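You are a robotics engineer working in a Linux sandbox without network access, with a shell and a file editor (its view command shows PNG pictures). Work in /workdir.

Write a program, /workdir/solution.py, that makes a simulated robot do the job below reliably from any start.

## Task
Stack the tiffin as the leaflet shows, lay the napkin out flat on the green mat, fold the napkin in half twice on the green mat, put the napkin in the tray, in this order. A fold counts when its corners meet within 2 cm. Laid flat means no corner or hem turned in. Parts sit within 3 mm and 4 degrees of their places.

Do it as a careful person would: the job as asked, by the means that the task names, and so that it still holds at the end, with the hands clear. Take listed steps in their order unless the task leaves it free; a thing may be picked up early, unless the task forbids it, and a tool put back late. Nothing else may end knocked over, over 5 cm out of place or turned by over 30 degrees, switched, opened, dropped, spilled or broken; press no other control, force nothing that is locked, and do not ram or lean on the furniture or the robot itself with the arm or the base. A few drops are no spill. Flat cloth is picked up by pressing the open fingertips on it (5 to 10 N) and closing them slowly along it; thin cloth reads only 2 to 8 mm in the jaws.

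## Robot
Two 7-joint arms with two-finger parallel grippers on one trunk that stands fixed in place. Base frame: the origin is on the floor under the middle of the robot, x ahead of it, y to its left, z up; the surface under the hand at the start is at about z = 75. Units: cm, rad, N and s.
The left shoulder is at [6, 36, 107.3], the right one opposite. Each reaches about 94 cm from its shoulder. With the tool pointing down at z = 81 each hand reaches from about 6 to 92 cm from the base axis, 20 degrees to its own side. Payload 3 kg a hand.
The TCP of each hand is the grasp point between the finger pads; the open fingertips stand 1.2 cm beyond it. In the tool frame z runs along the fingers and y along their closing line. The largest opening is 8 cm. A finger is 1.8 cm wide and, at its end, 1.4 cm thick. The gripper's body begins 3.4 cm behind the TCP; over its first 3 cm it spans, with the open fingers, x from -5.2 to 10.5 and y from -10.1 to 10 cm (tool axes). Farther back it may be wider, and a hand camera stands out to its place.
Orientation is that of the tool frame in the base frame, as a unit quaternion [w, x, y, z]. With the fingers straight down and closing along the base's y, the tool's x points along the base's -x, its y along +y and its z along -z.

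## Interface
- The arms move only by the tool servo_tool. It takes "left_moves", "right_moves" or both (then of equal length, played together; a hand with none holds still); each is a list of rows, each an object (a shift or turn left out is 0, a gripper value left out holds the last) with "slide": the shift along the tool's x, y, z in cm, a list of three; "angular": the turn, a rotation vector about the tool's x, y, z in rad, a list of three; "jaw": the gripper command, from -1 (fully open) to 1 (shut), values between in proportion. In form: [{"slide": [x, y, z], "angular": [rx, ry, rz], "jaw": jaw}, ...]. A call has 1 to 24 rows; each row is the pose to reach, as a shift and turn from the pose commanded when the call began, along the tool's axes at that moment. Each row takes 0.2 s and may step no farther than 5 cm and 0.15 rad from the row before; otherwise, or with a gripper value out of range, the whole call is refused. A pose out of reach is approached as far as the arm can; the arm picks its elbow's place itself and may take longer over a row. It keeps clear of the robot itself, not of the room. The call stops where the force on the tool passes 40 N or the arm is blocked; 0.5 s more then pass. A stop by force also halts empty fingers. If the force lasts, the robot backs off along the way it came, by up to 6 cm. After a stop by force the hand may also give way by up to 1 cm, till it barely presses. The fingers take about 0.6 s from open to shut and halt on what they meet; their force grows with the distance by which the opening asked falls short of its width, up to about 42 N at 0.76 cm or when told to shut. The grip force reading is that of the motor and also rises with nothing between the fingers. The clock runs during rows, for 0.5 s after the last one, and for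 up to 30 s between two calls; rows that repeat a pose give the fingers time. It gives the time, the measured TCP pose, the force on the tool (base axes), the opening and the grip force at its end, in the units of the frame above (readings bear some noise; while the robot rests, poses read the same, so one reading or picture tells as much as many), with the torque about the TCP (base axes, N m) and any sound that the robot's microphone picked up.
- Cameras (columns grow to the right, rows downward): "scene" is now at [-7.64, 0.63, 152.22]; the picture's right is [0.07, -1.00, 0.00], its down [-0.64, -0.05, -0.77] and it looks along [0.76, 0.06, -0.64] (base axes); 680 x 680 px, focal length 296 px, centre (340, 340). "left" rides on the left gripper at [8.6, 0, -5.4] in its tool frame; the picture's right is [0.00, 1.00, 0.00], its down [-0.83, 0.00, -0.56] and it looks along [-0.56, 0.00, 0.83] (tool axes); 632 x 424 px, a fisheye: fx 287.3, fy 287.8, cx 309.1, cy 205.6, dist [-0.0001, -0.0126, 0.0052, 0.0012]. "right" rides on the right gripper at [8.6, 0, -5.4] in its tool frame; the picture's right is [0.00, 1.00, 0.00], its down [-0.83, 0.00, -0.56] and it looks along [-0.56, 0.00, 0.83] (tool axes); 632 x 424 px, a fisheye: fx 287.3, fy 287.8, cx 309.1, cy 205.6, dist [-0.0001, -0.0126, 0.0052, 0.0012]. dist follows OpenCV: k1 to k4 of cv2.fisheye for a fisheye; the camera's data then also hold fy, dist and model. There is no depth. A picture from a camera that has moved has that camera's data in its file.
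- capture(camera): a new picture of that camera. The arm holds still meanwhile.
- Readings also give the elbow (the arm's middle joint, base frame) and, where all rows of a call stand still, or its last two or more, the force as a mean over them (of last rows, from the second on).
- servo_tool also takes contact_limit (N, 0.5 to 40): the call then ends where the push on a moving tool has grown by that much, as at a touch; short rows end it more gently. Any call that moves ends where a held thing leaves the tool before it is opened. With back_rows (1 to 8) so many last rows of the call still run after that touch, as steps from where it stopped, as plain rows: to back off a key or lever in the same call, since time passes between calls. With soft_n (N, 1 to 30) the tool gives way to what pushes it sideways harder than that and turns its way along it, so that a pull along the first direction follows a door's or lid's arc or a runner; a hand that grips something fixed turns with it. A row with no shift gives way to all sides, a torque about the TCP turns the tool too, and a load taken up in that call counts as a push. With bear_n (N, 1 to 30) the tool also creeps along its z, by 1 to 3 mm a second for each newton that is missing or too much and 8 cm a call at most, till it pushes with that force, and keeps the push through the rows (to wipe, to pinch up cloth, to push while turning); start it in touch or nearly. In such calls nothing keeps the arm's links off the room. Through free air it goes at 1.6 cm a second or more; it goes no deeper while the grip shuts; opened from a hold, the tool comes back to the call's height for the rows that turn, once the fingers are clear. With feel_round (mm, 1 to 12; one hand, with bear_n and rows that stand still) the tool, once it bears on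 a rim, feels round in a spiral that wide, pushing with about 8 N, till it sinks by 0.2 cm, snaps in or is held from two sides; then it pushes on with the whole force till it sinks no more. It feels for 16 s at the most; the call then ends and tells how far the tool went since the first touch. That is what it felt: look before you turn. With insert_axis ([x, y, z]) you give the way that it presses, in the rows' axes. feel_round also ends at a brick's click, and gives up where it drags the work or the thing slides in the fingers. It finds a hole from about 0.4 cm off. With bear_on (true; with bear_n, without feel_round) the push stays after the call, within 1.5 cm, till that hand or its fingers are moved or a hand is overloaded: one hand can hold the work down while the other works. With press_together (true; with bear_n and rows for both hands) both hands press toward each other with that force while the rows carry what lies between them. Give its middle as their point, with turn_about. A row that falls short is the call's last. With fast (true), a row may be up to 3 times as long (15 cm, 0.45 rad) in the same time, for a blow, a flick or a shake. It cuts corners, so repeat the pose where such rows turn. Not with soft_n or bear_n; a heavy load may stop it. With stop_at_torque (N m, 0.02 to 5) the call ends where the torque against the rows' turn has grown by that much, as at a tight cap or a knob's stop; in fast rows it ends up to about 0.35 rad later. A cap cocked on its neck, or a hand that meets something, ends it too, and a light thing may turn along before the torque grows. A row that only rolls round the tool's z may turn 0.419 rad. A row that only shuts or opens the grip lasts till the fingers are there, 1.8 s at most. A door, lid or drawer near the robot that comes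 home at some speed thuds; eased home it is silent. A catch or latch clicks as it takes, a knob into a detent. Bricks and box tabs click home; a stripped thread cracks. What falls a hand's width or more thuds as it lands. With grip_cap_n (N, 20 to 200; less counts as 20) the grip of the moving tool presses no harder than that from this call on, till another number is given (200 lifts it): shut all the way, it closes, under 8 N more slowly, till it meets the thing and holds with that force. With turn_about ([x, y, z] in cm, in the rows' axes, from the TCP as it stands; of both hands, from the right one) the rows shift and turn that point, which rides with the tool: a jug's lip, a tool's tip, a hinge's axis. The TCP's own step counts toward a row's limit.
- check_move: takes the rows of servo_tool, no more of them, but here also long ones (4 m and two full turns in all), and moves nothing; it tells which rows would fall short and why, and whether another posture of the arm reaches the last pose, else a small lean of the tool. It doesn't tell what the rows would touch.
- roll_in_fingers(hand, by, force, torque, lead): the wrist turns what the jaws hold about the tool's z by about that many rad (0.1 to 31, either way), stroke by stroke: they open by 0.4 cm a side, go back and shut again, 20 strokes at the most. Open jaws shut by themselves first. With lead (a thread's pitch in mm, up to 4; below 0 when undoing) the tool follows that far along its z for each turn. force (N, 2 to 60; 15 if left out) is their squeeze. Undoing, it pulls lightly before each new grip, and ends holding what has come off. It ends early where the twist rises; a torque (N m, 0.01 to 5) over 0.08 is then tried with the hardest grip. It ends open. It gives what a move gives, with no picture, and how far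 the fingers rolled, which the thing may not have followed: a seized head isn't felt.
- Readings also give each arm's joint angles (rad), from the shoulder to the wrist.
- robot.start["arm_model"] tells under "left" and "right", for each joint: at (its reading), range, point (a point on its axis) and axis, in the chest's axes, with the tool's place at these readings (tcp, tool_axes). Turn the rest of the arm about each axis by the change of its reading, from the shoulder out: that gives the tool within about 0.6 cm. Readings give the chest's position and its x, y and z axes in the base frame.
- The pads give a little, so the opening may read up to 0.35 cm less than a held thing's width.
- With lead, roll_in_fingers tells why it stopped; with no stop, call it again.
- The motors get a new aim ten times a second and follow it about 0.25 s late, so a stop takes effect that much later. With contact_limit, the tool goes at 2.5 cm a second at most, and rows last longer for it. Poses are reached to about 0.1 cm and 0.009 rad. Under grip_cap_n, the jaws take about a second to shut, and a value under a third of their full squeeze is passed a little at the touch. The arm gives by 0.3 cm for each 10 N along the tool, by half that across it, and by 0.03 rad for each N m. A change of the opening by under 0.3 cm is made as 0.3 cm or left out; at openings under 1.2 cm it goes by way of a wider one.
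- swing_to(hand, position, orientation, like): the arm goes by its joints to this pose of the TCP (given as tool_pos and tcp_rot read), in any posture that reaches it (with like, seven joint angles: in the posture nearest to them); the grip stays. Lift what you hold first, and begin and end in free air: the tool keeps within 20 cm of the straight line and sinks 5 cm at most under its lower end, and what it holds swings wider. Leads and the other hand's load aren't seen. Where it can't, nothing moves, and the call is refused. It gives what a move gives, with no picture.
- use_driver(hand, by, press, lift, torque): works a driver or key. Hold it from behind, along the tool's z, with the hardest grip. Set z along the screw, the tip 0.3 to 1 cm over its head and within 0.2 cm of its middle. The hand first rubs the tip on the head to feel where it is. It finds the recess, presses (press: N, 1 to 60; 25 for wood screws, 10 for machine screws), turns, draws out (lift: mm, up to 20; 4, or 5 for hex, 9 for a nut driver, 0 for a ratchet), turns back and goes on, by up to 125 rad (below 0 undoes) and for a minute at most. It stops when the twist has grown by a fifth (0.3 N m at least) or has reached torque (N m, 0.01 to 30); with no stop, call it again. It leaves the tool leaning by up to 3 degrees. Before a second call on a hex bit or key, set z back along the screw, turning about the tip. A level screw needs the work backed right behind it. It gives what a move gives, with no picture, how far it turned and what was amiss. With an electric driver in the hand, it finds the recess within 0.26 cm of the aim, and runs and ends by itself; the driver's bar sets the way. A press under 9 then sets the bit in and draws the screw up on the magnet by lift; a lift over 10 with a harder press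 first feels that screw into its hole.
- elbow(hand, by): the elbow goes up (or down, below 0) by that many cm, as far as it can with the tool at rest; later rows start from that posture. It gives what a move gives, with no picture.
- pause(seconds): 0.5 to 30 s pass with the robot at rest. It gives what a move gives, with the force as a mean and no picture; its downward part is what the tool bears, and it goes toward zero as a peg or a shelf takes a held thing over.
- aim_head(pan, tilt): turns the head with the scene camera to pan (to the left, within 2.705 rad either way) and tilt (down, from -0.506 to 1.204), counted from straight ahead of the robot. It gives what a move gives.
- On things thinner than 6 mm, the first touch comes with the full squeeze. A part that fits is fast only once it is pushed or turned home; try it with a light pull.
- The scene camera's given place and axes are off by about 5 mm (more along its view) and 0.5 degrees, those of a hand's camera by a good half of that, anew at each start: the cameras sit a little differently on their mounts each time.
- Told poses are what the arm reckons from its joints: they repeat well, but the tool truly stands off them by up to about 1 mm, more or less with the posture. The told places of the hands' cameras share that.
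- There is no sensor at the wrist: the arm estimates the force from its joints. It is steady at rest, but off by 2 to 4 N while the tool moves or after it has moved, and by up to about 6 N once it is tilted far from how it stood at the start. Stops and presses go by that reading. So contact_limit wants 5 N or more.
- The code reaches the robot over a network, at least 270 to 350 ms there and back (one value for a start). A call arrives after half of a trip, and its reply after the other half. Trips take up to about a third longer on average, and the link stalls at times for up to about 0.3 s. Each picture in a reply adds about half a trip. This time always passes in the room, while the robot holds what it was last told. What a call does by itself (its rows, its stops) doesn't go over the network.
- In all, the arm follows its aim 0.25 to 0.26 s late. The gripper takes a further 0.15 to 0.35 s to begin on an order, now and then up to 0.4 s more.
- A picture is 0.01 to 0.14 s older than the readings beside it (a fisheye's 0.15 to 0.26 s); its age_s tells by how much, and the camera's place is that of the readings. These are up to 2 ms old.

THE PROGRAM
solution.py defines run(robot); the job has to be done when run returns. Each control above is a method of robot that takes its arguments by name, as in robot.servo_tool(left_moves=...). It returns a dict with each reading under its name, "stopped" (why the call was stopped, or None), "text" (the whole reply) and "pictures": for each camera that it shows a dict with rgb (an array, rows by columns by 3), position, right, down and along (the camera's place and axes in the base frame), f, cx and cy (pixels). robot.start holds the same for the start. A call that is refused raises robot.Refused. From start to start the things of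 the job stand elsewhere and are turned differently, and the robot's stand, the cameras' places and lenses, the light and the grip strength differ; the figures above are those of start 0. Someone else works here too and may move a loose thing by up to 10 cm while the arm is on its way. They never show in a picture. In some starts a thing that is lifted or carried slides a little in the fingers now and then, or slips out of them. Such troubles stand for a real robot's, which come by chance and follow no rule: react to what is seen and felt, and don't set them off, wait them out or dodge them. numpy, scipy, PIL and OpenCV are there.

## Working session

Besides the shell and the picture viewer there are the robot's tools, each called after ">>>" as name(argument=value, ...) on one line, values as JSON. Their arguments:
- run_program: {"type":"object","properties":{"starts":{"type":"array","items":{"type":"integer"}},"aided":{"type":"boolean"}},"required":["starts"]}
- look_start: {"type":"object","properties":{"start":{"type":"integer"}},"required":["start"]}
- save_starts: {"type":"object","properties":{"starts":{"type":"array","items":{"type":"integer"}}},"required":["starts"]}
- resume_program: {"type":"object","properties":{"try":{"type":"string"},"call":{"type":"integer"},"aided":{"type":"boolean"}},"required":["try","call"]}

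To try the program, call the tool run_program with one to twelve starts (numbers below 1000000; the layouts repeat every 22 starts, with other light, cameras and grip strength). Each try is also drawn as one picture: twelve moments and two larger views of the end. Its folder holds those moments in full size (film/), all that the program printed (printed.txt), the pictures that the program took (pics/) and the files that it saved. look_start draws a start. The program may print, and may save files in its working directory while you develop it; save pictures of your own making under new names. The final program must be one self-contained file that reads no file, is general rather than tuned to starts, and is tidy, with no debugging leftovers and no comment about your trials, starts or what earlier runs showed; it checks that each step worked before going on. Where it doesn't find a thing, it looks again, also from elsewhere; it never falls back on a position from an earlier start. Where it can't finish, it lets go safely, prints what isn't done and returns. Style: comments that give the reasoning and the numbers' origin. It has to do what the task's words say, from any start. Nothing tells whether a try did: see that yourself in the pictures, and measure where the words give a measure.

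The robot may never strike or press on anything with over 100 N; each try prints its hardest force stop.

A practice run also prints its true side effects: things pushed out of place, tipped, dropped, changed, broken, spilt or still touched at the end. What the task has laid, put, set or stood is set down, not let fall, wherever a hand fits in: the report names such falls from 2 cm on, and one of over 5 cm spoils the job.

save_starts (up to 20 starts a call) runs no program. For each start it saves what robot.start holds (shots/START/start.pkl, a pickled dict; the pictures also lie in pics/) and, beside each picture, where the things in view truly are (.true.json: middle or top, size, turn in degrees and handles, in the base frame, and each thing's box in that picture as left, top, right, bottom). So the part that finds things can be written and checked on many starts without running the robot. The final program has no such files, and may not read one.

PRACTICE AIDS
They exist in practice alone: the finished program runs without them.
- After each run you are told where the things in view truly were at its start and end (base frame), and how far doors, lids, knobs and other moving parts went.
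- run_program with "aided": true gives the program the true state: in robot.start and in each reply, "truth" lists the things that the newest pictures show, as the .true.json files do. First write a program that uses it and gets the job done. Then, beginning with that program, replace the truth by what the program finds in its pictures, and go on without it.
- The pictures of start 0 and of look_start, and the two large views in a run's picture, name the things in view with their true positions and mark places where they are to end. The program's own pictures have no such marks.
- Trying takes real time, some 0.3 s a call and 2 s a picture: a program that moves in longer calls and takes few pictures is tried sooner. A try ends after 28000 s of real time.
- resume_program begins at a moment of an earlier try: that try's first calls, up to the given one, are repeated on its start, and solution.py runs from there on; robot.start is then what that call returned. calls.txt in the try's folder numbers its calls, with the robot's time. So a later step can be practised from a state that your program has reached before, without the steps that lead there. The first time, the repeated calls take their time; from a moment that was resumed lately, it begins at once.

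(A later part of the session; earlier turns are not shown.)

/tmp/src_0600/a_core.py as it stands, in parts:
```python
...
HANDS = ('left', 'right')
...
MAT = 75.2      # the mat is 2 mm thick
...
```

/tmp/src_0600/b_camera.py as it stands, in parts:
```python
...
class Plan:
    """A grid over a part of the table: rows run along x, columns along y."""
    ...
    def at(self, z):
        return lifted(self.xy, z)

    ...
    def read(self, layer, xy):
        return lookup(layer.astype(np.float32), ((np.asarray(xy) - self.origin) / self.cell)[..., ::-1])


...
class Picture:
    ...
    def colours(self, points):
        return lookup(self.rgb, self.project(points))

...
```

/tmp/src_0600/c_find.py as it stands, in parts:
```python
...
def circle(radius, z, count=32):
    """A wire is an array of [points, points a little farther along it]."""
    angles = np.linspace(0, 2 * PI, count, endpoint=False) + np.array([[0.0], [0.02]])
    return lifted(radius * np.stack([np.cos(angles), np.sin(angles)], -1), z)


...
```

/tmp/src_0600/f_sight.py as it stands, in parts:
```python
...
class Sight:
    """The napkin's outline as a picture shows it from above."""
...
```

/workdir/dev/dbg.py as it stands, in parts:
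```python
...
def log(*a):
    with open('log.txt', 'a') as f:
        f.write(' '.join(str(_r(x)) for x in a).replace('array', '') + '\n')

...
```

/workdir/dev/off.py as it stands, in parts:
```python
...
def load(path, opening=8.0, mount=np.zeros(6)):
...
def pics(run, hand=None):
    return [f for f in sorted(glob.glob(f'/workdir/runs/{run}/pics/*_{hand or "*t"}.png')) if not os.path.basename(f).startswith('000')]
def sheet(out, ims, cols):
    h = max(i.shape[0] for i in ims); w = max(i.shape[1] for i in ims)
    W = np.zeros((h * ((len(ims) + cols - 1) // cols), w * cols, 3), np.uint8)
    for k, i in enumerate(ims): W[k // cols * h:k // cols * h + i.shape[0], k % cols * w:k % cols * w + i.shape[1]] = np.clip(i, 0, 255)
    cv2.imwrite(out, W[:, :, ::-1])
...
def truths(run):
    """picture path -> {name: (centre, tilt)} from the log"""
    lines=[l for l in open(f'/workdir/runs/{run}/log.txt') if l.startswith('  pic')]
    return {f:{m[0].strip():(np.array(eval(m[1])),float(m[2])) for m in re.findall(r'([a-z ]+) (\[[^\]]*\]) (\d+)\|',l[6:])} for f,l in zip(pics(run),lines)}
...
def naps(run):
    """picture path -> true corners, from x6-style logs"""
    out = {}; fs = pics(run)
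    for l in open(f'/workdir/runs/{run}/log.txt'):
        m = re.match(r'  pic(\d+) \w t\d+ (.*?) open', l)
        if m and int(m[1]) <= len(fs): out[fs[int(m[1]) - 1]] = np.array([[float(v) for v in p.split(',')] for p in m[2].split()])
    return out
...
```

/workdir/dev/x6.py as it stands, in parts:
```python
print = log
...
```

>>> run_program(starts=[22,45,24,26,27,50,29,30,53,58,37,41], aided=true)

```text
start 22: the program ran to its end; ended at 390 s after 140 calls; force stops 0; side effects: none; picture: runs/060_start22/film.png
truly, at the start (base frame, cm): rice tin middle [54.9, 39.4, 77.3], turned -90.0 degrees; dal tin middle [72.2, 27.0, 77.3], turned -91.0 degrees; stew tin middle [66.4, 43.2, 77.3], turned -89.0 degrees; tiffin lid middle [85.0, 38.6, 76.7], turned -87.0 degrees; napkin middle [84.3, -33.9, 76.7], its own corners [[83.0, -24.0, 75.3], [88.5, -30.8, 75.1], [91.6, -40.3, 75.1], [76.8, -33.1, 75.1]], 26% lying open; green mat top [66.5, 2.5, 75.2], turned 90.0 degrees; tray top [56.5, -30.0, 75.5], turned -106.0 degrees; tiffin carrier middle [58.7, 27.0, 82.0], turned -90.0 degrees; tray middle [56.5, -30.0, 76.4], turned -106.0 degrees; spice scoop middle [59.0, 58.0, 75.5], turned -20.0 degrees
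truly, at the end (base frame, cm): rice tin middle [54.9, 39.4, 77.3], turned -90.0 degrees; dal tin middle [72.2, 27.0, 77.3], turned -91.0 degrees; stew tin middle [66.4, 43.2, 77.3], turned -89.0 degrees; tiffin lid middle [85.0, 38.6, 76.7], turned -87.0 degrees; napkin middle [64.0, 0.3, 75.4], its own corners [[52.8, -12.5, 75.6], [51.2, 14.2, 75.3], [77.9, 13.2, 75.9], [75.9, -13.4, 76.9]], 93% lying open; green mat top [66.5, 2.5, 75.2], turned 90.0 degrees; tray top [56.5, -30.0, 75.5], turned -106.0 degrees; tiffin leaflet middle [93.7, 4.5, 88.3], turned -90.0 degrees; tiffin carrier middle [58.7, 27.0, 82.0], turned -90.0 degrees; salt cup middle [58.0, 66.5, 77.0], turned -90.0 degrees; tray middle [56.5, -30.0, 76.4], turned -106.0 degrees; spice scoop middle [59.0, 58.0, 75.5], turned -20.0 degrees; turmeric cup middle [58.0, 75.5, 77.0], turned -90.0 degrees

start 45: the program ran to its end; ended at 362 s after 133 calls; force stops 0; side effects: none; picture: runs/060_start45/film.png
truly, at the start (base frame, cm): rice tin middle [45.2, 27.4, 77.3], turned -92.0 degrees; dal tin middle [71.8, 16.8, 77.3], turned -92.0 degrees; stew tin middle [69.9, 31.5, 77.3], turned -76.0 degrees; tiffin lid middle [84.2, 28.3, 76.7], turned -78.0 degrees; napkin middle [84.4, -43.9, 76.7], its own corners [[83.0, -34.0, 75.3], [88.5, -40.8, 75.1], [91.6, -50.3, 75.1], [76.8, -43.1, 75.1]], 26% lying open; green mat top [66.6, -7.5, 75.2], turned 90.0 degrees; tray top [60.5, -39.4, 75.5], turned -93.0 degrees; tiffin carrier middle [58.7, 17.0, 82.0], turned -90.0 degrees; tray middle [60.5, -39.4, 76.4], turned -93.0 degrees; tiffin leaflet middle [93.7, -5.5, 88.3], turned -90.0 degrees
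truly, at the end (base frame, cm): rice tin middle [45.2, 27.4, 77.3], turned -92.0 degrees; dal tin middle [71.8, 16.8, 77.3], turned -92.0 degrees; stew tin middle [69.9, 31.5, 77.3], turned -76.0 degrees; tiffin lid middle [84.2, 28.3, 76.7], turned -78.0 degrees; napkin middle [61.3, -10.2, 75.6], its own corners [[47.8, -22.5, 75.3], [53.3, 2.6, 75.3], [74.5, 2.9, 76.5], [73.4, -22.9, 76.4]], 82% lying open; green mat top [66.6, -7.5, 75.2], turned 90.0 degrees; tray top [60.5, -39.4, 75.5], turned -93.0 degrees; tiffin leaflet middle [93.7, -5.5, 88.3], turned -90.0 degrees; tiffin carrier middle [58.7, 17.0, 82.0], turned -90.0 degrees; tray middle [60.5, -39.4, 76.4], turned -93.0 degrees; turmeric cup middle [58.0, 65.5, 77.0], turned -90.0 degrees; salt cup middle [58.0, 56.5, 77.0], turned -90.0 degrees; spice scoop middle [59.0, 48.0, 75.5], turned -20.0 degrees

start 24: the program ran to its end; ended at 490 s after 184 calls; force stops 0; side effects: none; picture: runs/060_start24/film.png
truly, at the start (base frame, cm): rice tin middle [56.4, 43.0, 77.3], turned -68.0 degrees; dal tin middle [72.5, 27.0, 77.3], turned -90.0 degrees; stew tin middle [70.7, 41.3, 77.3], turned -95.0 degrees; tiffin lid middle [84.5, 35.0, 76.7], turned -77.0 degrees; napkin middle [84.3, -33.9, 76.7], its own corners [[83.0, -24.0, 75.3], [88.5, -30.8, 75.1], [91.6, -40.3, 75.1], [76.8, -33.1, 75.1]], 26% lying open; green mat top [66.5, 2.5, 75.2], turned 90.0 degrees; tray top [59.4, -30.8, 75.5], turned -108.0 degrees; tiffin carrier middle [58.7, 27.0, 82.0], turned -90.0 degrees; tray middle [59.4, -30.8, 76.4], turned -108.0 degrees
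truly, at the end (base frame, cm): rice tin middle [56.4, 43.0, 77.3], turned -68.0 degrees; dal tin middle [72.5, 27.0, 77.3], turned -90.0 degrees; stew tin middle [70.7, 41.3, 77.3], turned -95.0 degrees; tiffin lid middle [84.5, 35.0, 76.7], turned -77.0 degrees; napkin middle [59.8, -30.3, 76.0], its own corners [[51.2, -35.4, 75.9], [54.1, -33.9, 76.8], [52.0, -33.2, 76.3], [53.7, -34.1, 75.5]], 26% lying open; green mat top [66.5, 2.5, 75.2], turned 90.0 degrees; tray top [59.4, -30.8, 75.5], turned -108.0 degrees; tray middle [59.4, -30.8, 76.4], turned -108.0 degrees; salt cup middle [58.0, 66.5, 77.0], turned -90.0 degrees; turmeric cup middle [58.0, 75.5, 77.0], turned -90.0 degrees; spice scoop middle [59.0, 58.0, 75.5], turned -20.0 degrees

start 26: the program ran to its end; ended at 359 s after 127 calls; force stops 0; side effects: none; picture: runs/060_start26/film.png
truly, at the start (base frame, cm): rice tin middle [56.5, 44.5, 77.3], turned -115.0 degrees; dal tin middle [72.5, 27.0, 77.3], turned -90.0 degrees; stew tin middle [70.0, 43.8, 77.3], turned -79.0 degrees; tiffin lid middle [85.9, 33.6, 76.7], turned -106.0 degrees; napkin middle [84.3, -33.9, 76.7], its own corners [[83.0, -24.0, 75.3], [88.5, -30.8, 75.1], [91.6, -40.3, 75.1], [76.8, -33.1, 75.1]], 26% lying open; green mat top [66.5, 2.5, 75.2], turned 90.0 degrees; tray top [54.6, -29.9, 75.5], turned -96.0 degrees; tray middle [54.6, -29.9, 76.4], turned -96.0 degrees; tiffin carrier middle [58.7, 27.0, 82.0], turned -90.0 degrees
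truly, at the end (base frame, cm): rice tin middle [56.5, 44.5, 77.3], turned -115.0 degrees; dal tin middle [72.5, 27.0, 77.3], turned -90.0 degrees; stew tin middle [70.0, 43.8, 77.3], turned -79.0 degrees; tiffin lid middle [85.9, 33.6, 76.7], turned -106.0 degrees; napkin middle [64.7, 1.4, 75.4], its own corners [[51.6, -12.0, 76.3], [51.2, 14.9, 75.3], [77.6, 13.9, 75.3], [77.6, -11.1, 76.5]], 93% lying open; green mat top [66.5, 2.5, 75.2], turned 90.0 degrees; tray top [54.6, -29.9, 75.5], turned -96.0 degrees; tiffin leaflet middle [92.6, 3.3, 88.3], turned -91.0 degrees; tiffin carrier middle [58.7, 27.0, 82.0], turned -90.0 degrees; salt cup middle [58.0, 66.5, 77.0], turned -90.0 degrees; tray middle [54.6, -29.9, 76.4], turned -96.0 degrees; spice scoop middle [59.0, 58.0, 75.5], turned -20.0 degrees; turmeric cup middle [58.0, 75.5, 77.0], turned -90.0 degrees

start 27: the program ran to its end; ended at 356 s after 122 calls; force stops 0; side effects: none; picture: runs/060_start27/film.png
truly, at the start (base frame, cm): rice tin middle [52.0, 44.4, 77.3], turned -82.0 degrees; dal tin middle [71.5, 28.4, 77.3], turned -91.0 degrees; stew tin middle [71.7, 40.2, 77.3], turned -88.0 degrees; tiffin lid middle [84.1, 31.9, 76.7], turned -94.0 degrees; napkin middle [84.3, -33.9, 76.7], its own corners [[83.0, -24.0, 75.3], [88.5, -30.8, 75.1], [91.6, -40.3, 75.1], [76.8, -33.1, 75.1]], 26% lying open; green mat top [66.5, 2.5, 75.2], turned 90.0 degrees; tray top [60.7, -29.5, 75.5], turned -99.0 degrees; tiffin carrier middle [58.7, 27.0, 82.0], turned -90.0 degrees; tray middle [60.7, -29.5, 76.4], turned -99.0 degrees; spice scoop middle [59.0, 58.0, 75.5], turned -20.0 degrees; tiffin leaflet middle [92.6, 3.9, 88.3], turned -90.0 degrees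; salt cup middle [58.0, 66.5, 77.0], turned -90.0 degrees
truly, at the end (base frame, cm): rice tin middle [52.0, 44.4, 77.3], turned -82.0 degrees; dal tin middle [71.5, 28.4, 77.3], turned -91.0 degrees; stew tin middle [71.7, 40.2, 77.3], turned -88.0 degrees; tiffin lid middle [84.1, 31.9, 76.7], turned -94.0 degrees; napkin middle [62.9, 1.6, 75.6], its own corners [[69.3, -12.9, 76.5], [71.6, 12.3, 76.6], [53.7, 17.7, 75.7], [48.7, -9.4, 75.1]], 75% lying open; green mat top [66.5, 2.5, 75.2], turned 90.0 degrees; tray top [60.7, -29.5, 75.5], turned -99.0 degrees; tiffin carrier middle [58.7, 27.0, 82.0], turned -90.0 degrees; tiffin leaflet middle [92.6, 3.9, 88.3], turned -90.0 degrees; tray middle [60.7, -29.5, 76.4], turned -99.0 degrees; salt cup middle [58.0, 66.5, 77.0], turned -90.0 degrees; turmeric cup middle [58.0, 75.5, 77.0], turned -90.0 degrees; spice scoop middle [59.0, 58.0, 75.5], turned -20.0 degrees

start 50: the program ran to its end; ended at 533 s after 192 calls; force stops 0; side effects: none; picture: runs/060_start50/film.png
truly, at the start (base frame, cm): rice tin middle [54.4, 50.8, 77.3], turned -113.0 degrees; dal tin middle [72.6, 37.0, 77.3], turned -90.0 degrees; stew tin middle [68.7, 54.4, 77.3], turned -95.0 degrees; tiffin lid middle [86.0, 46.7, 76.7], turned -118.0 degrees; napkin middle [84.3, -23.9, 76.7], its own corners [[83.0, -14.0, 75.3], [88.5, -20.9, 75.1], [91.6, -30.3, 75.1], [76.7, -23.1, 75.1]], 26% lying open; green mat top [66.5, 12.5, 75.2], turned 90.0 degrees; tray top [58.6, -17.7, 75.5], turned -87.0 degrees; tray middle [58.6, -17.7, 76.4], turned -87.0 degrees; tiffin carrier middle [58.7, 37.0, 82.0], turned -90.0 degrees
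truly, at the end (base frame, cm): rice tin middle [54.4, 50.8, 77.3], turned -113.0 degrees; dal tin middle [72.6, 37.0, 77.3], turned -90.0 degrees; stew tin middle [68.7, 54.4, 77.3], turned -95.0 degrees; tiffin lid middle [86.0, 46.7, 76.7], turned -118.0 degrees; napkin middle [59.2, -17.0, 76.4], its own corners [[54.7, -24.5, 75.6], [57.2, -23.8, 75.6], [53.2, -23.4, 76.1], [55.3, -24.9, 76.6]], 25% lying open; green mat top [66.5, 12.5, 75.2], turned 90.0 degrees; tray top [58.6, -17.7, 75.5], turned -87.0 degrees; tray middle [58.6, -17.7, 76.4], turned -87.0 degrees; spice scoop middle [59.1, 68.0, 75.5], turned -20.0 degrees; salt cup middle [58.1, 76.5, 77.0], turned -90.0 degrees

start 29: the program ran to its end; ended at 371 s after 128 calls; force stops 3, the hardest at 40 N; side effects: none; picture: runs/060_start29/film.png
truly, at the start (base frame, cm): rice tin middle [54.2, 51.6, 77.3], turned -97.0 degrees; dal tin middle [72.6, 37.0, 77.3], turned -90.0 degrees; stew tin middle [68.6, 53.9, 77.3], turned -72.0 degrees; tiffin lid middle [84.0, 49.1, 76.7], turned -97.0 degrees; napkin middle [84.3, -23.9, 76.7], its own corners [[83.0, -14.0, 75.3], [88.5, -20.9, 75.1], [91.6, -30.3, 75.1], [76.7, -23.1, 75.1]], 26% lying open; green mat top [66.5, 12.5, 75.2], turned 90.0 degrees; tray top [52.4, -21.6, 75.5], turned -118.0 degrees; tiffin carrier middle [58.7, 37.0, 82.0], turned -90.0 degrees; tray middle [52.4, -21.6, 76.4], turned -118.0 degrees; spice scoop middle [59.1, 68.0, 75.5], turned -20.0 degrees
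truly, at the end (base frame, cm): rice tin middle [54.2, 51.6, 77.3], turned -97.0 degrees; dal tin middle [72.6, 37.0, 77.3], turned -90.0 degrees; stew tin middle [68.6, 53.9, 77.3], turned -72.0 degrees; tiffin lid middle [84.0, 49.1, 76.7], turned -97.0 degrees; napkin middle [63.8, 10.2, 75.6], its own corners [[76.1, -3.4, 75.3], [50.6, -2.4, 75.3], [53.3, 24.7, 75.3], [75.4, 23.0, 76.4]], 86% lying open; green mat top [66.5, 12.5, 75.2], turned 90.0 degrees; tray top [52.4, -21.6, 75.5], turned -118.0 degrees; tiffin leaflet middle [92.8, 15.9, 88.3], turned -89.0 degrees; tiffin carrier middle [58.7, 37.0, 82.0], turned -90.0 degrees; tray middle [52.4, -21.6, 76.4], turned -118.0 degrees

start 30: the program ran to its end; ended at 362 s after 130 calls; force stops 1, the hardest at 40 N; side effects: none; picture: runs/060_start30/film.png
truly, at the start (base frame, cm): rice tin middle [56.4, 41.8, 77.3], turned -64.0 degrees; dal tin middle [71.3, 27.9, 77.3], turned -89.0 degrees; stew tin middle [71.3, 40.2, 77.3], turned -90.0 degrees; tiffin lid middle [85.7, 38.0, 76.7], turned -92.0 degrees; napkin middle [84.3, -33.9, 76.7], its own corners [[83.0, -24.0, 75.3], [88.5, -30.8, 75.1], [91.6, -40.3, 75.1], [76.8, -33.1, 75.1]], 26% lying open; green mat top [66.5, 2.5, 75.2], turned 90.0 degrees; tray top [61.4, -33.6, 75.5], turned -87.0 degrees; tiffin carrier middle [58.7, 27.0, 82.0], turned -90.0 degrees; tray middle [61.4, -33.6, 76.4], turned -87.0 degrees; tiffin leaflet middle [93.7, 4.5, 88.3], turned -90.0 degrees
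truly, at the end (base frame, cm): rice tin middle [56.4, 41.8, 77.3], turned -64.0 degrees; dal tin middle [71.3, 27.9, 77.3], turned -89.0 degrees; stew tin middle [71.3, 40.2, 77.3], turned -90.0 degrees; tiffin lid middle [85.7, 38.0, 76.7], turned -92.0 degrees; napkin middle [64.3, 1.2, 75.4], its own corners [[51.1, -12.3, 75.9], [51.0, 14.8, 75.3], [77.8, 14.3, 75.3], [75.7, -12.5, 76.6]], 95% lying open; green mat top [66.5, 2.5, 75.2], turned 90.0 degrees; tray top [61.4, -33.6, 75.5], turned -87.0 degrees; tiffin leaflet middle [93.7, 4.5, 88.3], turned -90.0 degrees; tiffin carrier middle [58.7, 27.0, 82.0], turned -90.0 degrees; salt cup middle [58.0, 66.5, 77.0], turned -90.0 degrees; spice scoop middle [59.0, 58.0, 75.5], turned -20.0 degrees; turmeric cup middle [58.0, 75.5, 77.0], turned -90.0 degrees; tray middle [61.4, -33.6, 76.4], turned -87.0 degrees

start 53: the program ran to its end; ended at 323 s after 115 calls; force stops 0; side effects: tf napkin is still touched; picture: runs/060_start53/film.png
truly, at the start (base frame, cm): rice tin middle [54.0, 51.2, 77.3], turned -81.0 degrees; dal tin middle [71.9, 36.9, 77.3], turned -95.0 degrees; stew tin middle [67.6, 55.0, 77.3], turned -85.0 degrees; tiffin lid middle [86.3, 44.0, 76.7], turned -101.0 degrees; napkin middle [84.3, -23.9, 76.7], its own corners [[83.0, -14.0, 75.3], [88.5, -20.8, 75.1], [91.6, -30.3, 75.1], [76.8, -23.1, 75.1]], 26% lying open; green mat top [66.5, 12.5, 75.2], turned 90.0 degrees; tray top [60.3, -21.1, 75.5], turned -99.0 degrees; tiffin carrier middle [58.7, 37.0, 82.0], turned -90.0 degrees; tray middle [60.3, -21.1, 76.4], turned -99.0 degrees; spice scoop middle [59.0, 68.0, 75.5], turned -20.0 degrees; salt cup middle [58.0, 76.5, 77.0], turned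 -90.0 degrees
truly, at the end (base frame, cm): rice tin middle [54.0, 51.2, 77.3], turned -81.0 degrees; dal tin middle [71.9, 36.9, 77.3], turned -95.0 degrees; stew tin middle [67.6, 55.0, 77.3], turned -85.0 degrees; tiffin lid middle [86.3, 44.0, 76.7], turned -101.0 degrees; napkin middle [64.6, 12.7, 77.6], its own corners [[52.1, 0.4, 75.7], [60.1, 26.8, 75.3], [70.3, 27.1, 75.3], [75.3, 0.5, 76.5]], 68% lying open; green mat top [66.5, 12.5, 75.2], turned 90.0 degrees; tray top [60.3, -21.1, 75.5], turned -99.0 degrees; tiffin carrier middle [58.7, 37.0, 82.0], turned -90.0 degrees; tray middle [60.3, -21.1, 76.4], turned -99.0 degrees; tiffin leaflet middle [93.7, 14.5, 88.3], turned -90.0 degrees

start 58: the program ran to its end; ended at 347 s after 122 calls; force stops 0; side effects: none; picture: runs/060_start58/film.png
truly, at the start (base frame, cm): rice tin middle [50.0, 41.2, 77.3], turned -125.0 degrees; dal tin middle [72.6, 27.0, 77.3], turned -90.0 degrees; stew tin middle [68.5, 40.6, 77.3], turned -85.0 degrees; tiffin lid middle [83.7, 33.0, 76.7], turned -85.0 degrees; napkin middle [84.3, -33.9, 76.7], its own corners [[83.0, -24.0, 75.3], [88.5, -30.9, 75.1], [91.6, -40.3, 75.1], [76.7, -33.1, 75.1]], 26% lying open; green mat top [66.5, 2.5, 75.2], turned 90.0 degrees; tray top [60.7, -32.6, 75.5], turned -77.0 degrees; tray middle [60.7, -32.6, 76.4], turned -77.0 degrees; tiffin carrier middle [58.7, 27.0, 82.0], turned -90.0 degrees; tiffin leaflet middle [92.9, 5.2, 88.3], turned -90.0 degrees
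truly, at the end (base frame, cm): rice tin middle [50.0, 41.2, 77.3], turned -125.0 degrees; dal tin middle [72.6, 27.0, 77.3], turned -90.0 degrees; stew tin middle [68.5, 40.6, 77.3], turned -85.0 degrees; tiffin lid middle [83.7, 33.0, 76.7], turned -85.0 degrees; napkin middle [64.9, 1.3, 75.5], its own corners [[53.5, -13.0, 75.8], [51.1, 13.8, 75.3], [78.2, 15.3, 75.7], [77.3, -11.7, 76.5]], 92% lying open; green mat top [66.5, 2.5, 75.2], turned 90.0 degrees; tray top [60.7, -32.6, 75.5], turned -77.0 degrees; tiffin leaflet middle [92.9, 5.2, 88.3], turned -90.0 degrees; tiffin carrier middle [58.7, 27.0, 82.0], turned -90.0 degrees; salt cup middle [58.1, 66.5, 77.0], turned -90.0 degrees; spice scoop middle [59.1, 58.0, 75.5], turned -20.0 degrees; turmeric cup middle [58.1, 75.5, 77.0], turned -90.0 degrees; tray middle [60.7, -32.6, 76.4], turned -77.0 degrees

start 37: the program ran to its end; ended at 331 s after 123 calls; force stops 0; side effects: none; picture: runs/060_start37/film.png
truly, at the start (base frame, cm): rice tin middle [53.0, 41.4, 77.3], turned -115.0 degrees; dal tin middle [72.6, 27.0, 77.3], turned -90.0 degrees; stew tin middle [70.0, 43.9, 77.3], turned -119.0 degrees; tiffin lid middle [85.2, 37.7, 76.7], turned -119.0 degrees; napkin middle [84.3, -33.9, 76.7], its own corners [[83.0, -24.0, 75.3], [88.5, -30.9, 75.1], [91.6, -40.3, 75.1], [76.7, -33.1, 75.1]], 26% lying open; green mat top [66.5, 2.5, 75.2], turned 90.0 degrees; tray top [60.7, -30.2, 75.5], turned -74.0 degrees; tiffin carrier middle [58.7, 27.0, 82.0], turned -90.0 degrees; tray middle [60.7, -30.2, 76.4], turned -74.0 degrees; spice scoop middle [59.1, 58.0, 75.5], turned -20.0 degrees
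truly, at the end (base frame, cm): rice tin middle [53.0, 41.4, 77.3], turned -115.0 degrees; dal tin middle [72.6, 27.0, 77.3], turned -90.0 degrees; stew tin middle [70.0, 43.9, 77.3], turned -119.0 degrees; tiffin lid middle [85.2, 37.7, 76.7], turned -119.0 degrees; napkin middle [68.7, 3.2, 75.6], its own corners [[75.9, -11.3, 75.4], [75.7, 14.1, 75.3], [63.0, 18.8, 75.7], [53.7, -5.5, 75.3]], 71% lying open; green mat top [66.5, 2.5, 75.2], turned 90.0 degrees; tray top [60.7, -30.2, 75.5], turned -74.0 degrees; tiffin leaflet middle [93.2, 3.3, 88.3], turned -90.0 degrees; tiffin carrier middle [58.7, 27.0, 82.0], turned -90.0 degrees; salt cup middle [58.1, 66.5, 77.0], turned -90.0 degrees; spice scoop middle [59.1, 58.0, 75.5], turned -20.0 degrees; turmeric cup middle [58.1, 75.5, 77.0], turned -90.0 degrees; tray middle [60.7, -30.2, 76.4], turned -74.0 degrees

start 41: the program ran to its end; ended at 231 s after 85 calls; force stops 1, the hardest at 40 N; side effects: none; picture: runs/060_start41/film.png
truly, at the start (base frame, cm): rice tin middle [54.1, 61.7, 77.3], turned -89.0 degrees; dal tin middle [72.6, 47.0, 77.3], turned -90.0 degrees; stew tin middle [66.7, 62.5, 77.3], turned -98.0 degrees; tiffin lid middle [79.9, 61.8, 76.7], turned -96.0 degrees; napkin middle [84.3, -13.9, 76.7], its own corners [[83.0, -4.0, 75.3], [88.5, -10.9, 75.1], [91.6, -20.3, 75.1], [76.7, -13.1, 75.1]], 26% lying open; green mat top [66.5, 22.5, 75.2], turned 90.0 degrees; tray top [54.8, -12.6, 75.5], turned -121.0 degrees; tray middle [54.8, -12.6, 76.4], turned -121.0 degrees; spice scoop middle [59.1, 78.0, 75.5], turned -20.0 degrees; salt cup middle [58.1, 86.5, 77.0], turned -90.0 degrees
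truly, at the end (base frame, cm): rice tin middle [54.1, 61.7, 77.3], turned -89.0 degrees; dal tin middle [72.6, 47.0, 77.3], turned -90.0 degrees; stew tin middle [66.7, 62.5, 77.3], turned -98.0 degrees; tiffin lid middle [79.9, 61.8, 76.7], turned -96.0 degrees; napkin middle [50.1, 17.8, 75.7], its own corners [[36.0, 4.4, 76.9], [59.1, 15.9, 75.7], [60.0, 33.6, 75.3], [53.8, 16.3, 76.1]], 45% lying open; green mat top [66.5, 22.5, 75.2], turned 90.0 degrees; tray top [54.8, -12.6, 75.5], turned -121.0 degrees; tiffin carrier middle [58.7, 47.0, 82.0], turned -90.0 degrees; tray middle [54.8, -12.6, 76.4], turned -121.0 degrees; tiffin leaflet middle [93.1, 24.2, 88.3], turned -88.0 degrees
```

```bash
cd /workdir; cat > dev/brief.py <<'E'
import sys,re
run=sys.argv[1]
for s in sys.argv[2:]:
    print('==',s); last=None; after=''
    for l in open(f'/workdir/runs/{run}_start{s}/log.txt'):
        l=re.sub(r'(\d\.\d)\d+(?=[ \],)])',lambda m:m[0] if 'open' in l or 'square' in l else m[1],l); l=re.sub(r' +',' ',l).strip()
        if l.startswith(('mat','tips','tip ','second','tight','. gather True','. lay True','draw_home','pic1 ')): continue
        if l.startswith('after'): after=l[6:]; continue
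        if l.startswith('stroke'): print('  s',l.split()[1],l.split()[2],end=';'); continue
        m=re.match(r'pic(\d+) \w t(\d+) (.*?) open ([\d.]+) top ([\d.]+).*max ([\d.]+)',l)
        if m:
            if float(m[4])<0.55 and 'FLAT' not in globals().get('seen','') : 
                if m[4]!='0.26': print('  ',m[4],end=';')
                continue
            if m[3]!=last: print('  p%s t%s %s | %s top %s%s %s'%(m[1],m[2],m[3],m[4],m[5],' max '+m[6] if float(m[6])<12 else '',after))
            last=m[3]; after=''; continue
        if l.startswith('FLAT'): seen='FLAT'
        print(l.replace('(the readings are from after the stop)','').replace('out of reach, approached as far as the arm can','OOR')[:150])
    seen=''
E
python3 dev/brief.py 060 24 50 53
```

```text
== 24
> open_up
   0.36;   0.44;  p14 t191 52.4,-12.3,0.6 58.4,12.3,0.1 75.9,14.4,1.1 78.3,-9.7,2.4 | 0.72 top 2.4 
> draw_home
  p15 t250 50.9,-12.8,0.2 52.6,14.7,0.1 79.2,14.3,0.1 77.2,-12.4,2.2 | 0.94 top 2.2 
square 702.24 1.0 0.11 [0.48 0.37 0.62 0.76] 15.61
  s 28 0.0;  s 42 0.5;  p16 t303 51.1,-12.6,0.2 52.6,14.7,0.1 79.4,14.4,0.1 77.7,-12.5,1.1 | 0.93 top 1.1 
square 691.49 1.0 0.42 [0.37 0.38 0.66 0.69] 14.25
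FLAT 303.0
> fold_across
  p17 t321 53.8,-12.9,0.3 54.8,14.6,0.1 77.4,14.3,0.1 74.7,-12.9,1.7 | 0.8 top 2.8 gather
  p18 t336 67.3,-13.4,0.5 64.9,13.9,0.7 64.6,14.4,0.8 67.8,-12.8,0.1 | 0.49 top 1.4 sweep
strip [ 64.5 14.4 67.4 -13.4 79.8 -11.2 77.3 15.0] [28.0 12.5 26.4 12.8] [0.3 0.3 0.0 0.1] 0.85
> fold_along
fold_along left [0. 0. 0. 0.1 0. 0. ]
  p20 t369 67.2,-13.2,0.6 69.3,10.9,1.5 69.1,12.0,2.9 67.8,-12.8,0.1 | 0.42 top 3.4 gather
  p21 t382 67.4,-13.7,0.7 69.7,-8.3,2.7 69.8,-9.7,3.6 67.8,-12.8,0.1 | 0.26 top 4.6 max 6.2 sweep
  p23 t409 67.4,-13.7,0.6 69.5,-12.2,1.2 67.8,-12.4,0.7 67.8,-12.9,0.1 | 0.26 top 2.7 max 2.6 stroke
iron True
  p24 t424 67.4,-13.7,0.6 69.7,-12.1,1.3 67.5,-12.2,0.8 67.8,-12.9,0.1 | 0.26 top 2.5 max 2.9 stroke
iron True
  p26 t445 67.4,-13.8,0.6 69.6,-11.7,1.0 67.4,-11.8,1.0 67.8,-12.9,0.1 | 0.27 top 2.4 max 3.1 stroke
iron True
quarter [ 65.4 0.4 67.3 -13.6 80.6 -11.1 77.8 1.9 ] [14.2 13.5 13.2 12.5] [0.3 0.3 0.0 0.0] 0.64
> put_in_tray
  p29 t468 67.5,-14.2,0.6 69.5,-11.7,1.3 67.5,-11.8,0.6 67.9,-13.2,0.1 | 0.21 top 3.3 max 3.3 gather
  p30 t486 51.2,-35.4,0.7 54.1,-33.9,1.6 52.0,-33.2,1.1 53.7,-34.1,0.3 | 0.26 top 2.8 max 3.4 sweep
laid [ 55.3 -22.0 51.1 -35.2 63.7 -38.7 67.8 -26.1 ] [13.8 13.0 13.2 13.1 ] [0.4 0.2 0.1 0.0] 0.74
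== 50
> open_up
   0.36;   0.41;  p14 t197 50.9,-1.0,0.1 77.6,-5.1,0.9 70.7,20.7,0.2 56.9,24.5,0.1 | 0.81 top 1.7 
> draw_home
  p15 t256 51.2,-2.4,0.1 78.2,-2.5,0.9 78.8,24.3,0.3 53.4,23.8,0.0 | 0.94 top 1.4 
square 703.48 0.97 0.34 [1.15 0.7 1.06 0.74] 19.14
  s 0 1.1;  s 28 0.0;  s 42 0.7;  p16 t317 51.2,-2.4,0.1 77.8,-2.4,0.9 78.8,24.1,0.3 52.9,23.5,0.1 | 0.94 top 1.4 
square 696.58 0.99 0.33 [0.99 0.69 0.89 0.86] 17.75
FLAT 317.7
> fold_across
  p17 t338 53.8,-2.7,0.1 75.2,-2.9,0.9 76.7,24.5,0.4 54.6,24.3,0.1 | 0.8 top 2.1 gather
  p18 t354 66.0,-3.5,0.1 67.0,-3.5,0.1 65.0,23.5,0.1 66.2,23.7,0.2 | 0.47 top 2.2 sweep
strip [64.8 23.9 66.1 -3.4 78.2 -2.6 78.2 23.9] [27.4 12.0 26.6 13.3] [0.8 0.2 0.4 0.1] 0.35
> fold_along
fold_along left [0. 0. 0. 0.0 0. 0. ]
  p20 t380 65.9,-3.1,0.1 67.0,-3.5,0.1 68.6,20.5,0.9 67.8,19.2,1.8 | 0.41 top 2.9 gather
  p21 t394 66.0,-3.5,0.1 67.1,-3.6,0.1 66.9,-2.3,1.9 67.0,-2.2,1.7 | 0.25 top 4.0 max 2.3 sweep
  p23 t422 66.0,-3.7,0.1 67.1,-3.6,0.1 65.8,-2.7,0.7 66.6,-3.5,1.2 | 0.26 top 2.9 max 1.7 stroke
iron True
  p24 t448 66.0,-3.8,0.1 67.1,-3.6,0.1 65.6,-2.5,0.6 66.9,-3.6,1.3 | 0.26 top 2.3 max 1.9 stroke
iron True
  p26 t475 66.0,-3.5,0.1 67.1,-3.6,0.1 65.3,-2.2,0.7 66.7,-2.9,1.3 | 0.25 top 2.5 max 2.4 stroke
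iron True
quarter [65.1 9.9 65.4 -3.4 77.9 -2.3 78.4 10.2 ] [13.3 12.5 12.5 13.2] [0.4 0.5 0.1 0.2] 0.21
> put_in_tray
  p29 t504 66.0,-4.0,0.1 67.1,-3.8,0.1 65.6,-2.4,0.7 66.8,-3.5,1.3 | 0.2 top 3.2 max 2.1 gather
  p30 t522 54.7,-24.5,0.4 57.2,-23.8,0.4 53.2,-23.4,0.9 55.3,-24.9,1.4 | 0.25 top 3.8 max 4.1 sweep
laid [ 51.5 -11.9 53.5 -25.3 66.2 -22.4 64.4 -9.9] [13.6 12.9 12.5 13.0] [0.5 1.6 0.2 0.2] 0.34
== 53
> open_up
   0.37;   0.51;  p14 t194 50.8,-1.7,0.4 55.8,22.8,0.2 77.9,23.2,0.4 76.8,-1.9,1.3 | 0.78 top 2.2 
> draw_home
  p15 t254 51.3,-2.8,0.6 51.3,24.8,0.1 78.6,24.3,0.4 75.8,-2.6,1.3 | 0.95 top 1.4 
square 703.51 0.97 0.28 [0.33 0.97 0.79 0.55] 13.45
  s 28 0.2;  s 42 0.5;  p16 t296 51.3,-2.8,0.6 51.3,24.8,0.1 78.5,24.3,0.1 76.1,-2.5,1.3 | 0.93 top 1.4 
square 698.01 0.97 0.54 [0.35 1. 0.68 0.64] 11.41
FLAT 296.2
> fold_across
!! 311.5 ['stopped in row 5 (left hand): the held thing left the tool; the commanded pose is now the measured one']
  p17 t320 51.8,-2.0,0.5 54.2,25.5,0.1 75.7,25.1,0.3 74.5,-2.3,1.5 | 0.82 top 2.5 gather
!! 322.3 ['stopped in row 5 (right hand): the held thing left the tool; the commanded pose is now the measured one']
. lay False (0.2 0.0)
```

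```bash
cd /workdir && python3 dev/brief.py 060 22 26 30 58 45 27 29 37 41
```

```text
== 22
> open_up
   0.3;   0.41;  p14 t201 52.5,-11.2,0.2 60.4,11.6,0.2 77.3,13.6,1.1 75.5,-9.9,1.0 | 0.68 top 2.3 
> draw_home
drag {'left': ([60.5 , 11.2]), 'right': ([ 52.7, -11.0])} [-6.6 3.4]
  p15 t224 52.5,-11.2,0.2 53.7,14.5,0.2 76.3,12.9,1.4 75.4,-9.8,1.0 | 0.76 top 3.0 
  p16 t283 54.7,-12.9,0.3 51.2,14.0,0.2 77.5,13.6,0.5 74.3,-12.2,2.2 | 0.87 top 2.2 
square 644.45 0.83 0.27 [3.56 3.78 2.11 1.41] 47.9
  s 14 3.7;  s 10 2.7;  s 28 2.1;  s 6 1.4;  s 43 1.4;  p17 t389 52.8,-12.5,0.4 51.2,14.2,0.1 77.9,13.2,0.7 75.9,-13.4,1.7 | 0.93 top 1.7 
GIVEUP time
== 26
> open_up
   0.38;   0.43;  p14 t192 53.5,-10.3,0.9 57.3,12.8,0.1 77.9,12.8,1.3 77.0,-10.2,1.5 | 0.71 top 3.1 
> draw_home
drag {'left': ([57.4, 12.5]), 'right': ([52.1, -8.8])} [-4.0 4.3 ]
  p15 t214 52.3,-10.0,1.1 53.3,16.4,0.1 76.9,12.3,1.4 76.6,-10.3,1.6 | 0.83 top 3.0 
  p16 t271 51.5,-12.1,1.1 50.9,14.9,0.1 77.9,13.0,0.1 77.0,-11.4,1.4 | 0.95 top 1.4 
square 699.65 0.98 0.12 [0.86 0.48 0.73 1.61] 23.6
  s 42 1.6;  s 28 0.7;  p17 t324 51.6,-12.0,1.1 51.0,14.9,0.1 77.9,13.3,0.3 77.6,-11.1,1.3 | 0.94 top 1.4 
square 685.01 0.97 0.27 [0.86 0.51 0.71 1.7 ] 22.88
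  s 45 1.7;  p18 t357 51.6,-12.0,1.1 51.2,14.9,0.1 77.6,13.9,0.1 77.6,-11.1,1.3 | 0.93 top 1.4 
GIVEUP time
== 30
> open_up
   0.34;   0.43;  p14 t190 51.8,-11.9,0.4 58.5,9.7,0.1 75.5,13.7,1.0 76.4,-11.1,1.0 | 0.64 top 2.7 
> draw_home
drag {'left': ([58.7, 9.3]), 'right': ([ 51.9, -11.8])} [-7. 4.5]
  p15 t213 52.0,-12.0,0.5 51.8,13.9,0.1 77.1,11.4,0.6 76.3,-10.9,1.3 | 0.81 top 3.4 
!! 227.2 ['stopped in row 4 (left hand): the force on the tool passed its limit at 40 N ; the commanded pose is now the measured one']
. gather False (0.1 0.0)
  p16 t254 54.0,-12.6,0.4 54.6,13.9,0.1 77.0,11.4,0.6 76.3,-10.9,1.3 | 0.75 top 3.3 
> draw_home
  p17 t311 51.1,-12.3,0.7 51.0,14.8,0.1 78.1,14.5,0.1 75.0,-12.2,1.2 | 0.96 top 1.6 
square 701.7 0.98 0.28 [0.53 0.93 1.85 0.84] 20.59
  s 29 1.6;  s 42 0.8;  p18 t361 51.1,-12.3,0.7 51.0,14.8,0.1 77.8,14.3,0.1 75.7,-12.5,1.4 | 0.95 top 1.4 
GIVEUP time
== 58
> open_up
   0.35;   0.41;  p14 t198 51.4,-12.1,1.0 56.4,13.0,0.2 78.7,13.6,0.1 77.2,-10.9,1.4 | 0.76 top 2.7 
> draw_home
  p15 t257 54.0,-12.9,0.6 51.0,14.3,0.1 78.5,15.4,0.6 76.9,-11.9,1.4 | 0.93 top 1.4 
square 687.34 0.87 0.3 [2.44 2.79 0.42 0.4 ] 28.27
  s 14 2.7;  s 9 1.5;  s 28 0.0;  s 42 0.0;  p16 t345 53.5,-13.0,0.6 51.1,13.8,0.1 78.2,15.3,0.5 77.3,-11.7,1.3 | 0.92 top 1.3 
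GIVEUP time
== 45
> open_up
   0.32;!! 104.1 ["left hand OOR: row 14 (row 14: the arm would meet the robot's body; short by 0.6 cm and 0.0 rad)"]
   0.46;  p14 t201 54.7,-22.3,0.4 56.5,3.1,0.1 79.0,2.8,0.4 77.0,-21.4,1.2 | 0.73 top 2.8 
> draw_home
  p15 t260 54.3,-22.4,0.1 52.1,4.4,0.1 78.8,3.5,0.5 75.0,-22.8,1.2 | 0.84 top 2.5 
square 609.51 0.88 0.32 [4.24 4.27 0.67 1.94] 61.09
  s 14 4.2;  s 10 4.1;  s 6 2.7;  s 44 1.7;  s 28 0.5;  p16 t353 47.8,-22.5,0.1 53.3,2.6,0.1 74.5,2.9,1.3 73.4,-22.9,1.2 | 0.82 top 2.8 
GIVEUP time
== 27
> open_up
   0.36;   0.47;  p14 t200 51.7,-13.7,0.3 55.9,12.8,0.1 77.7,13.4,0.5 77.7,-11.7,2.0 | 0.81 top 2.1 
> draw_home
  p15 t259 53.0,-12.4,0.2 56.1,13.8,0.1 76.2,17.2,0.6 77.5,-9.7,2.0 | 0.83 top 2.3 
> draw_home
. gather False (0.0 0.3)
  p16 t299 54.8,-12.3,0.2 56.0,13.8,0.9 76.3,17.2,0.6 77.4,-9.7,2.0 | 0.78 top 2.0 
> turn_over
turn_over 0 {'left': ([55.9, 12.4]), 'right': ([ 55.0, -10.7])} 11.1 (2.2 2.1)
  p17 t355 69.3,-12.9,1.3 71.6,12.3,1.4 53.7,17.7,0.5 48.7,-9.4,-0.1 | 0.75 top 2.1 
GIVEUP time
== 29
> open_up
   0.35;   0.41;   0.49;> open_up
   0.35;  p16 t290 76.0,0.7,0.1 51.1,0.8,0.1 51.4,28.0,0.5 74.8,24.7,3.2 | 0.88 top 3.2 
  p17 t309 76.0,0.7,0.1 51.1,0.9,0.1 51.4,28.0,0.5 76.6,25.4,1.5 | 0.9 top 1.6 
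> draw_home
!! 324.5 ['stopped in row 5 (left hand): the force on the tool passed its limit at 40 N ; the commanded pose is now the measured one']
!! 326.4 ['stopped in row 6 (left hand): the force on the tool passed its limit at 40 N ; the commanded pose is now the measured one']
!! 328.1 ['stopped in row 4 (left hand): the force on the tool passed its limit at 40 N ; the commanded pose is now the measured one']
  p18 t370 76.1,-3.4,0.1 50.6,-2.4,0.1 53.3,24.7,0.1 75.4,23.0,1.2 | 0.86 top 2.0 
GIVEUP time
== 37
> open_up
   0.37;   0.43;   0.48;> open_up
   0.41;   0.5;  p17 t328 75.9,-11.3,0.2 75.7,14.1,0.1 63.0,18.8,0.5 53.7,-5.5,0.1 | 0.71 top 1.9 
> draw_home
GIVEUP time
== 41
> open_up
   0.4;!! 103.8 ['stopped in row 16 (left hand): the force on the tool passed its limit at 40 N ; the commanded pose is now the measured one']
!! 138.7 ['right hand OOR: row 14 (row 14: the arm would meet the other arm; short by 0.6 cm and 0.0 rad)']
   0.44;!! 141.0 ['right hand OOR: row 2 (row 2: the arm would meet the other arm; short by 4.1 cm and 0.0 rad)']
. gather False (0.2 5.3)
   0.45;> open_up
   0.44;!! 208.0 ["left hand OOR: row 7 (row 7: the arm would meet the robot's body; short by 0.1 cm and 0.0 rad)"]
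. gather False (3.2 0.2)
   0.45;GIVEUP time
```

```bash
cd /workdir && cat >> dev/off.py <<'E'
def mounts(run):
    l = open(f'/workdir/runs/{run}/log.txt').read()
    m = re.search(r'mounts (\[.*\])', l)
    return dict(zip(HANDS, np.array(eval(m[1])))) if m else {h: np.zeros(6) for h in HANDS}
def shot(run, n):
    """picture n (as in the log) with its true corners"""
    f = pics(run)[n - 1]; return load(f, mount=mounts(run)['left' if 'left' in f else 'right']), naps(run).get(f)
def zoom(P, C, c, half, px, label='', z=MAT + .15):
    pl = Plan(c, half, 1 / px); im = np.ascontiguousarray(np.clip(P.colours(pl.at(z)) * 1.15, 0, 255)[::-1, ::-1]).astype(np.uint8); n = im.shape[0] - 1
    uv = lambda p: (int(round(n - (p[1] - pl.origin[1]) * px)), int(round(n - (p[0] - pl.origin[0]) * px)))
    for k, p in enumerate(C if C is not None else []):
        q = P.position[:2] + (p[:2] - P.position[:2]) * (P.position[2] - z) / (P.position[2] - MAT - p[2])
        cv2.circle(im, uv(q), 3, [(0, 255, 255), (255, 255, 0), (0, 0, 255), (255, 0, 255)][k], 1)
    cv2.putText(im, label, (3, 12), 0, 0.4, (255, 255, 0), 1)
    return im
E
cat > dev/z.py <<'E'
# usage: z.py RUN cols half px start:pic ...   (circles: where the true corners appear)
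import sys; sys.path.insert(0,'/workdir/dev')
from off import *
ims=[]
for a in sys.argv[5:]:
    s,ns=a.split(':')
    for n in ns.split(','):
        P,C=shot('%s_start%s'%(sys.argv[1],s),int(n)); S=Sight(P,C[:,:2].mean(0))
        ims.append(zoom(P,C,S.centre if S.found else C[:,:2].mean(0),float(sys.argv[3]),float(sys.argv[4]),s+':'+n))
sheet('/workdir/v/a.png',ims,int(sys.argv[2]))
E
rm -f v/a.png; python3 dev/z.py 060 4 16.5 11.5 53:15,16 30:17,18 26:16,18 58:15,16 22:16 45:15 27:15 29:18
```

```text
(no output)
```

View /workdir/v/a.png

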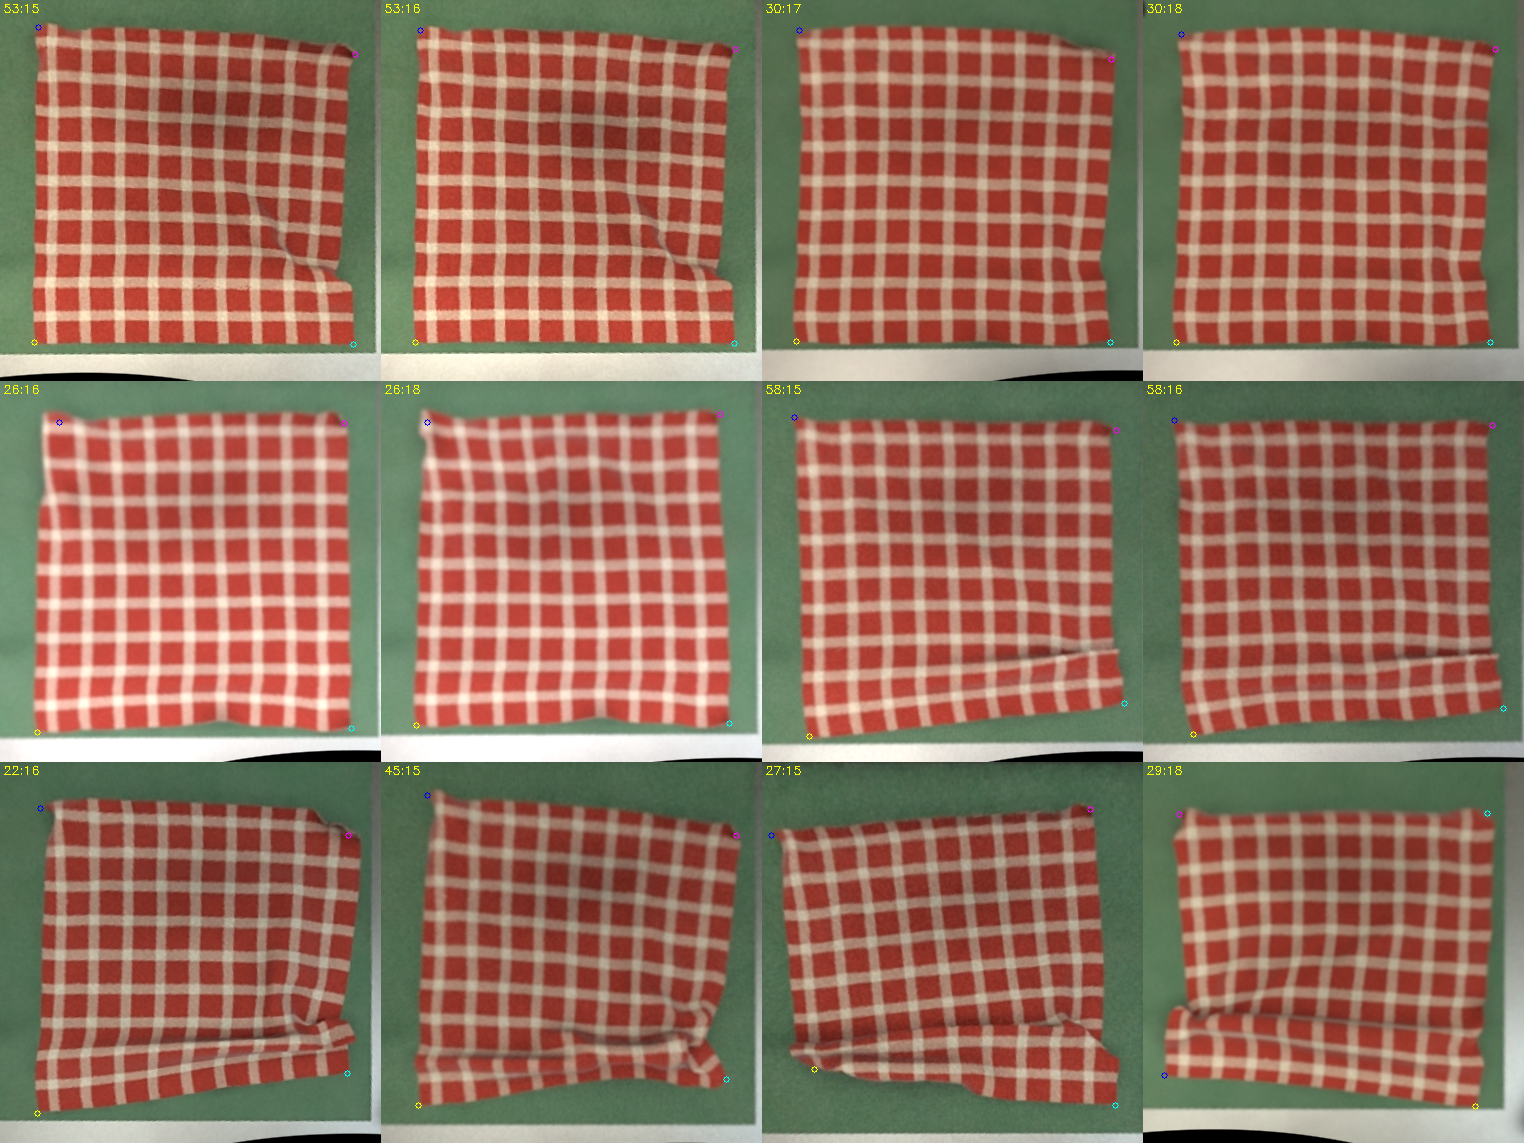

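```bash
cd /workdir && rm -f v/a.png; python3 dev/z.py 060 5 15 10 24:19 50:19; mv v/a.png v/b.png; python3 dev/z.py 060 4 9.5 20 24:22,25,27,31 50:22,25,27,31;  python3 -c "
from PIL import Image
a=Image.open('v/b.png');b=Image.open('v/a.png');w=Image.new('RGB',(b.width,a.height+b.height));w.paste(a,(0,0));w.paste(b,(0,a.height));w.save('v/a.png')"
```

```text
(no output)
```

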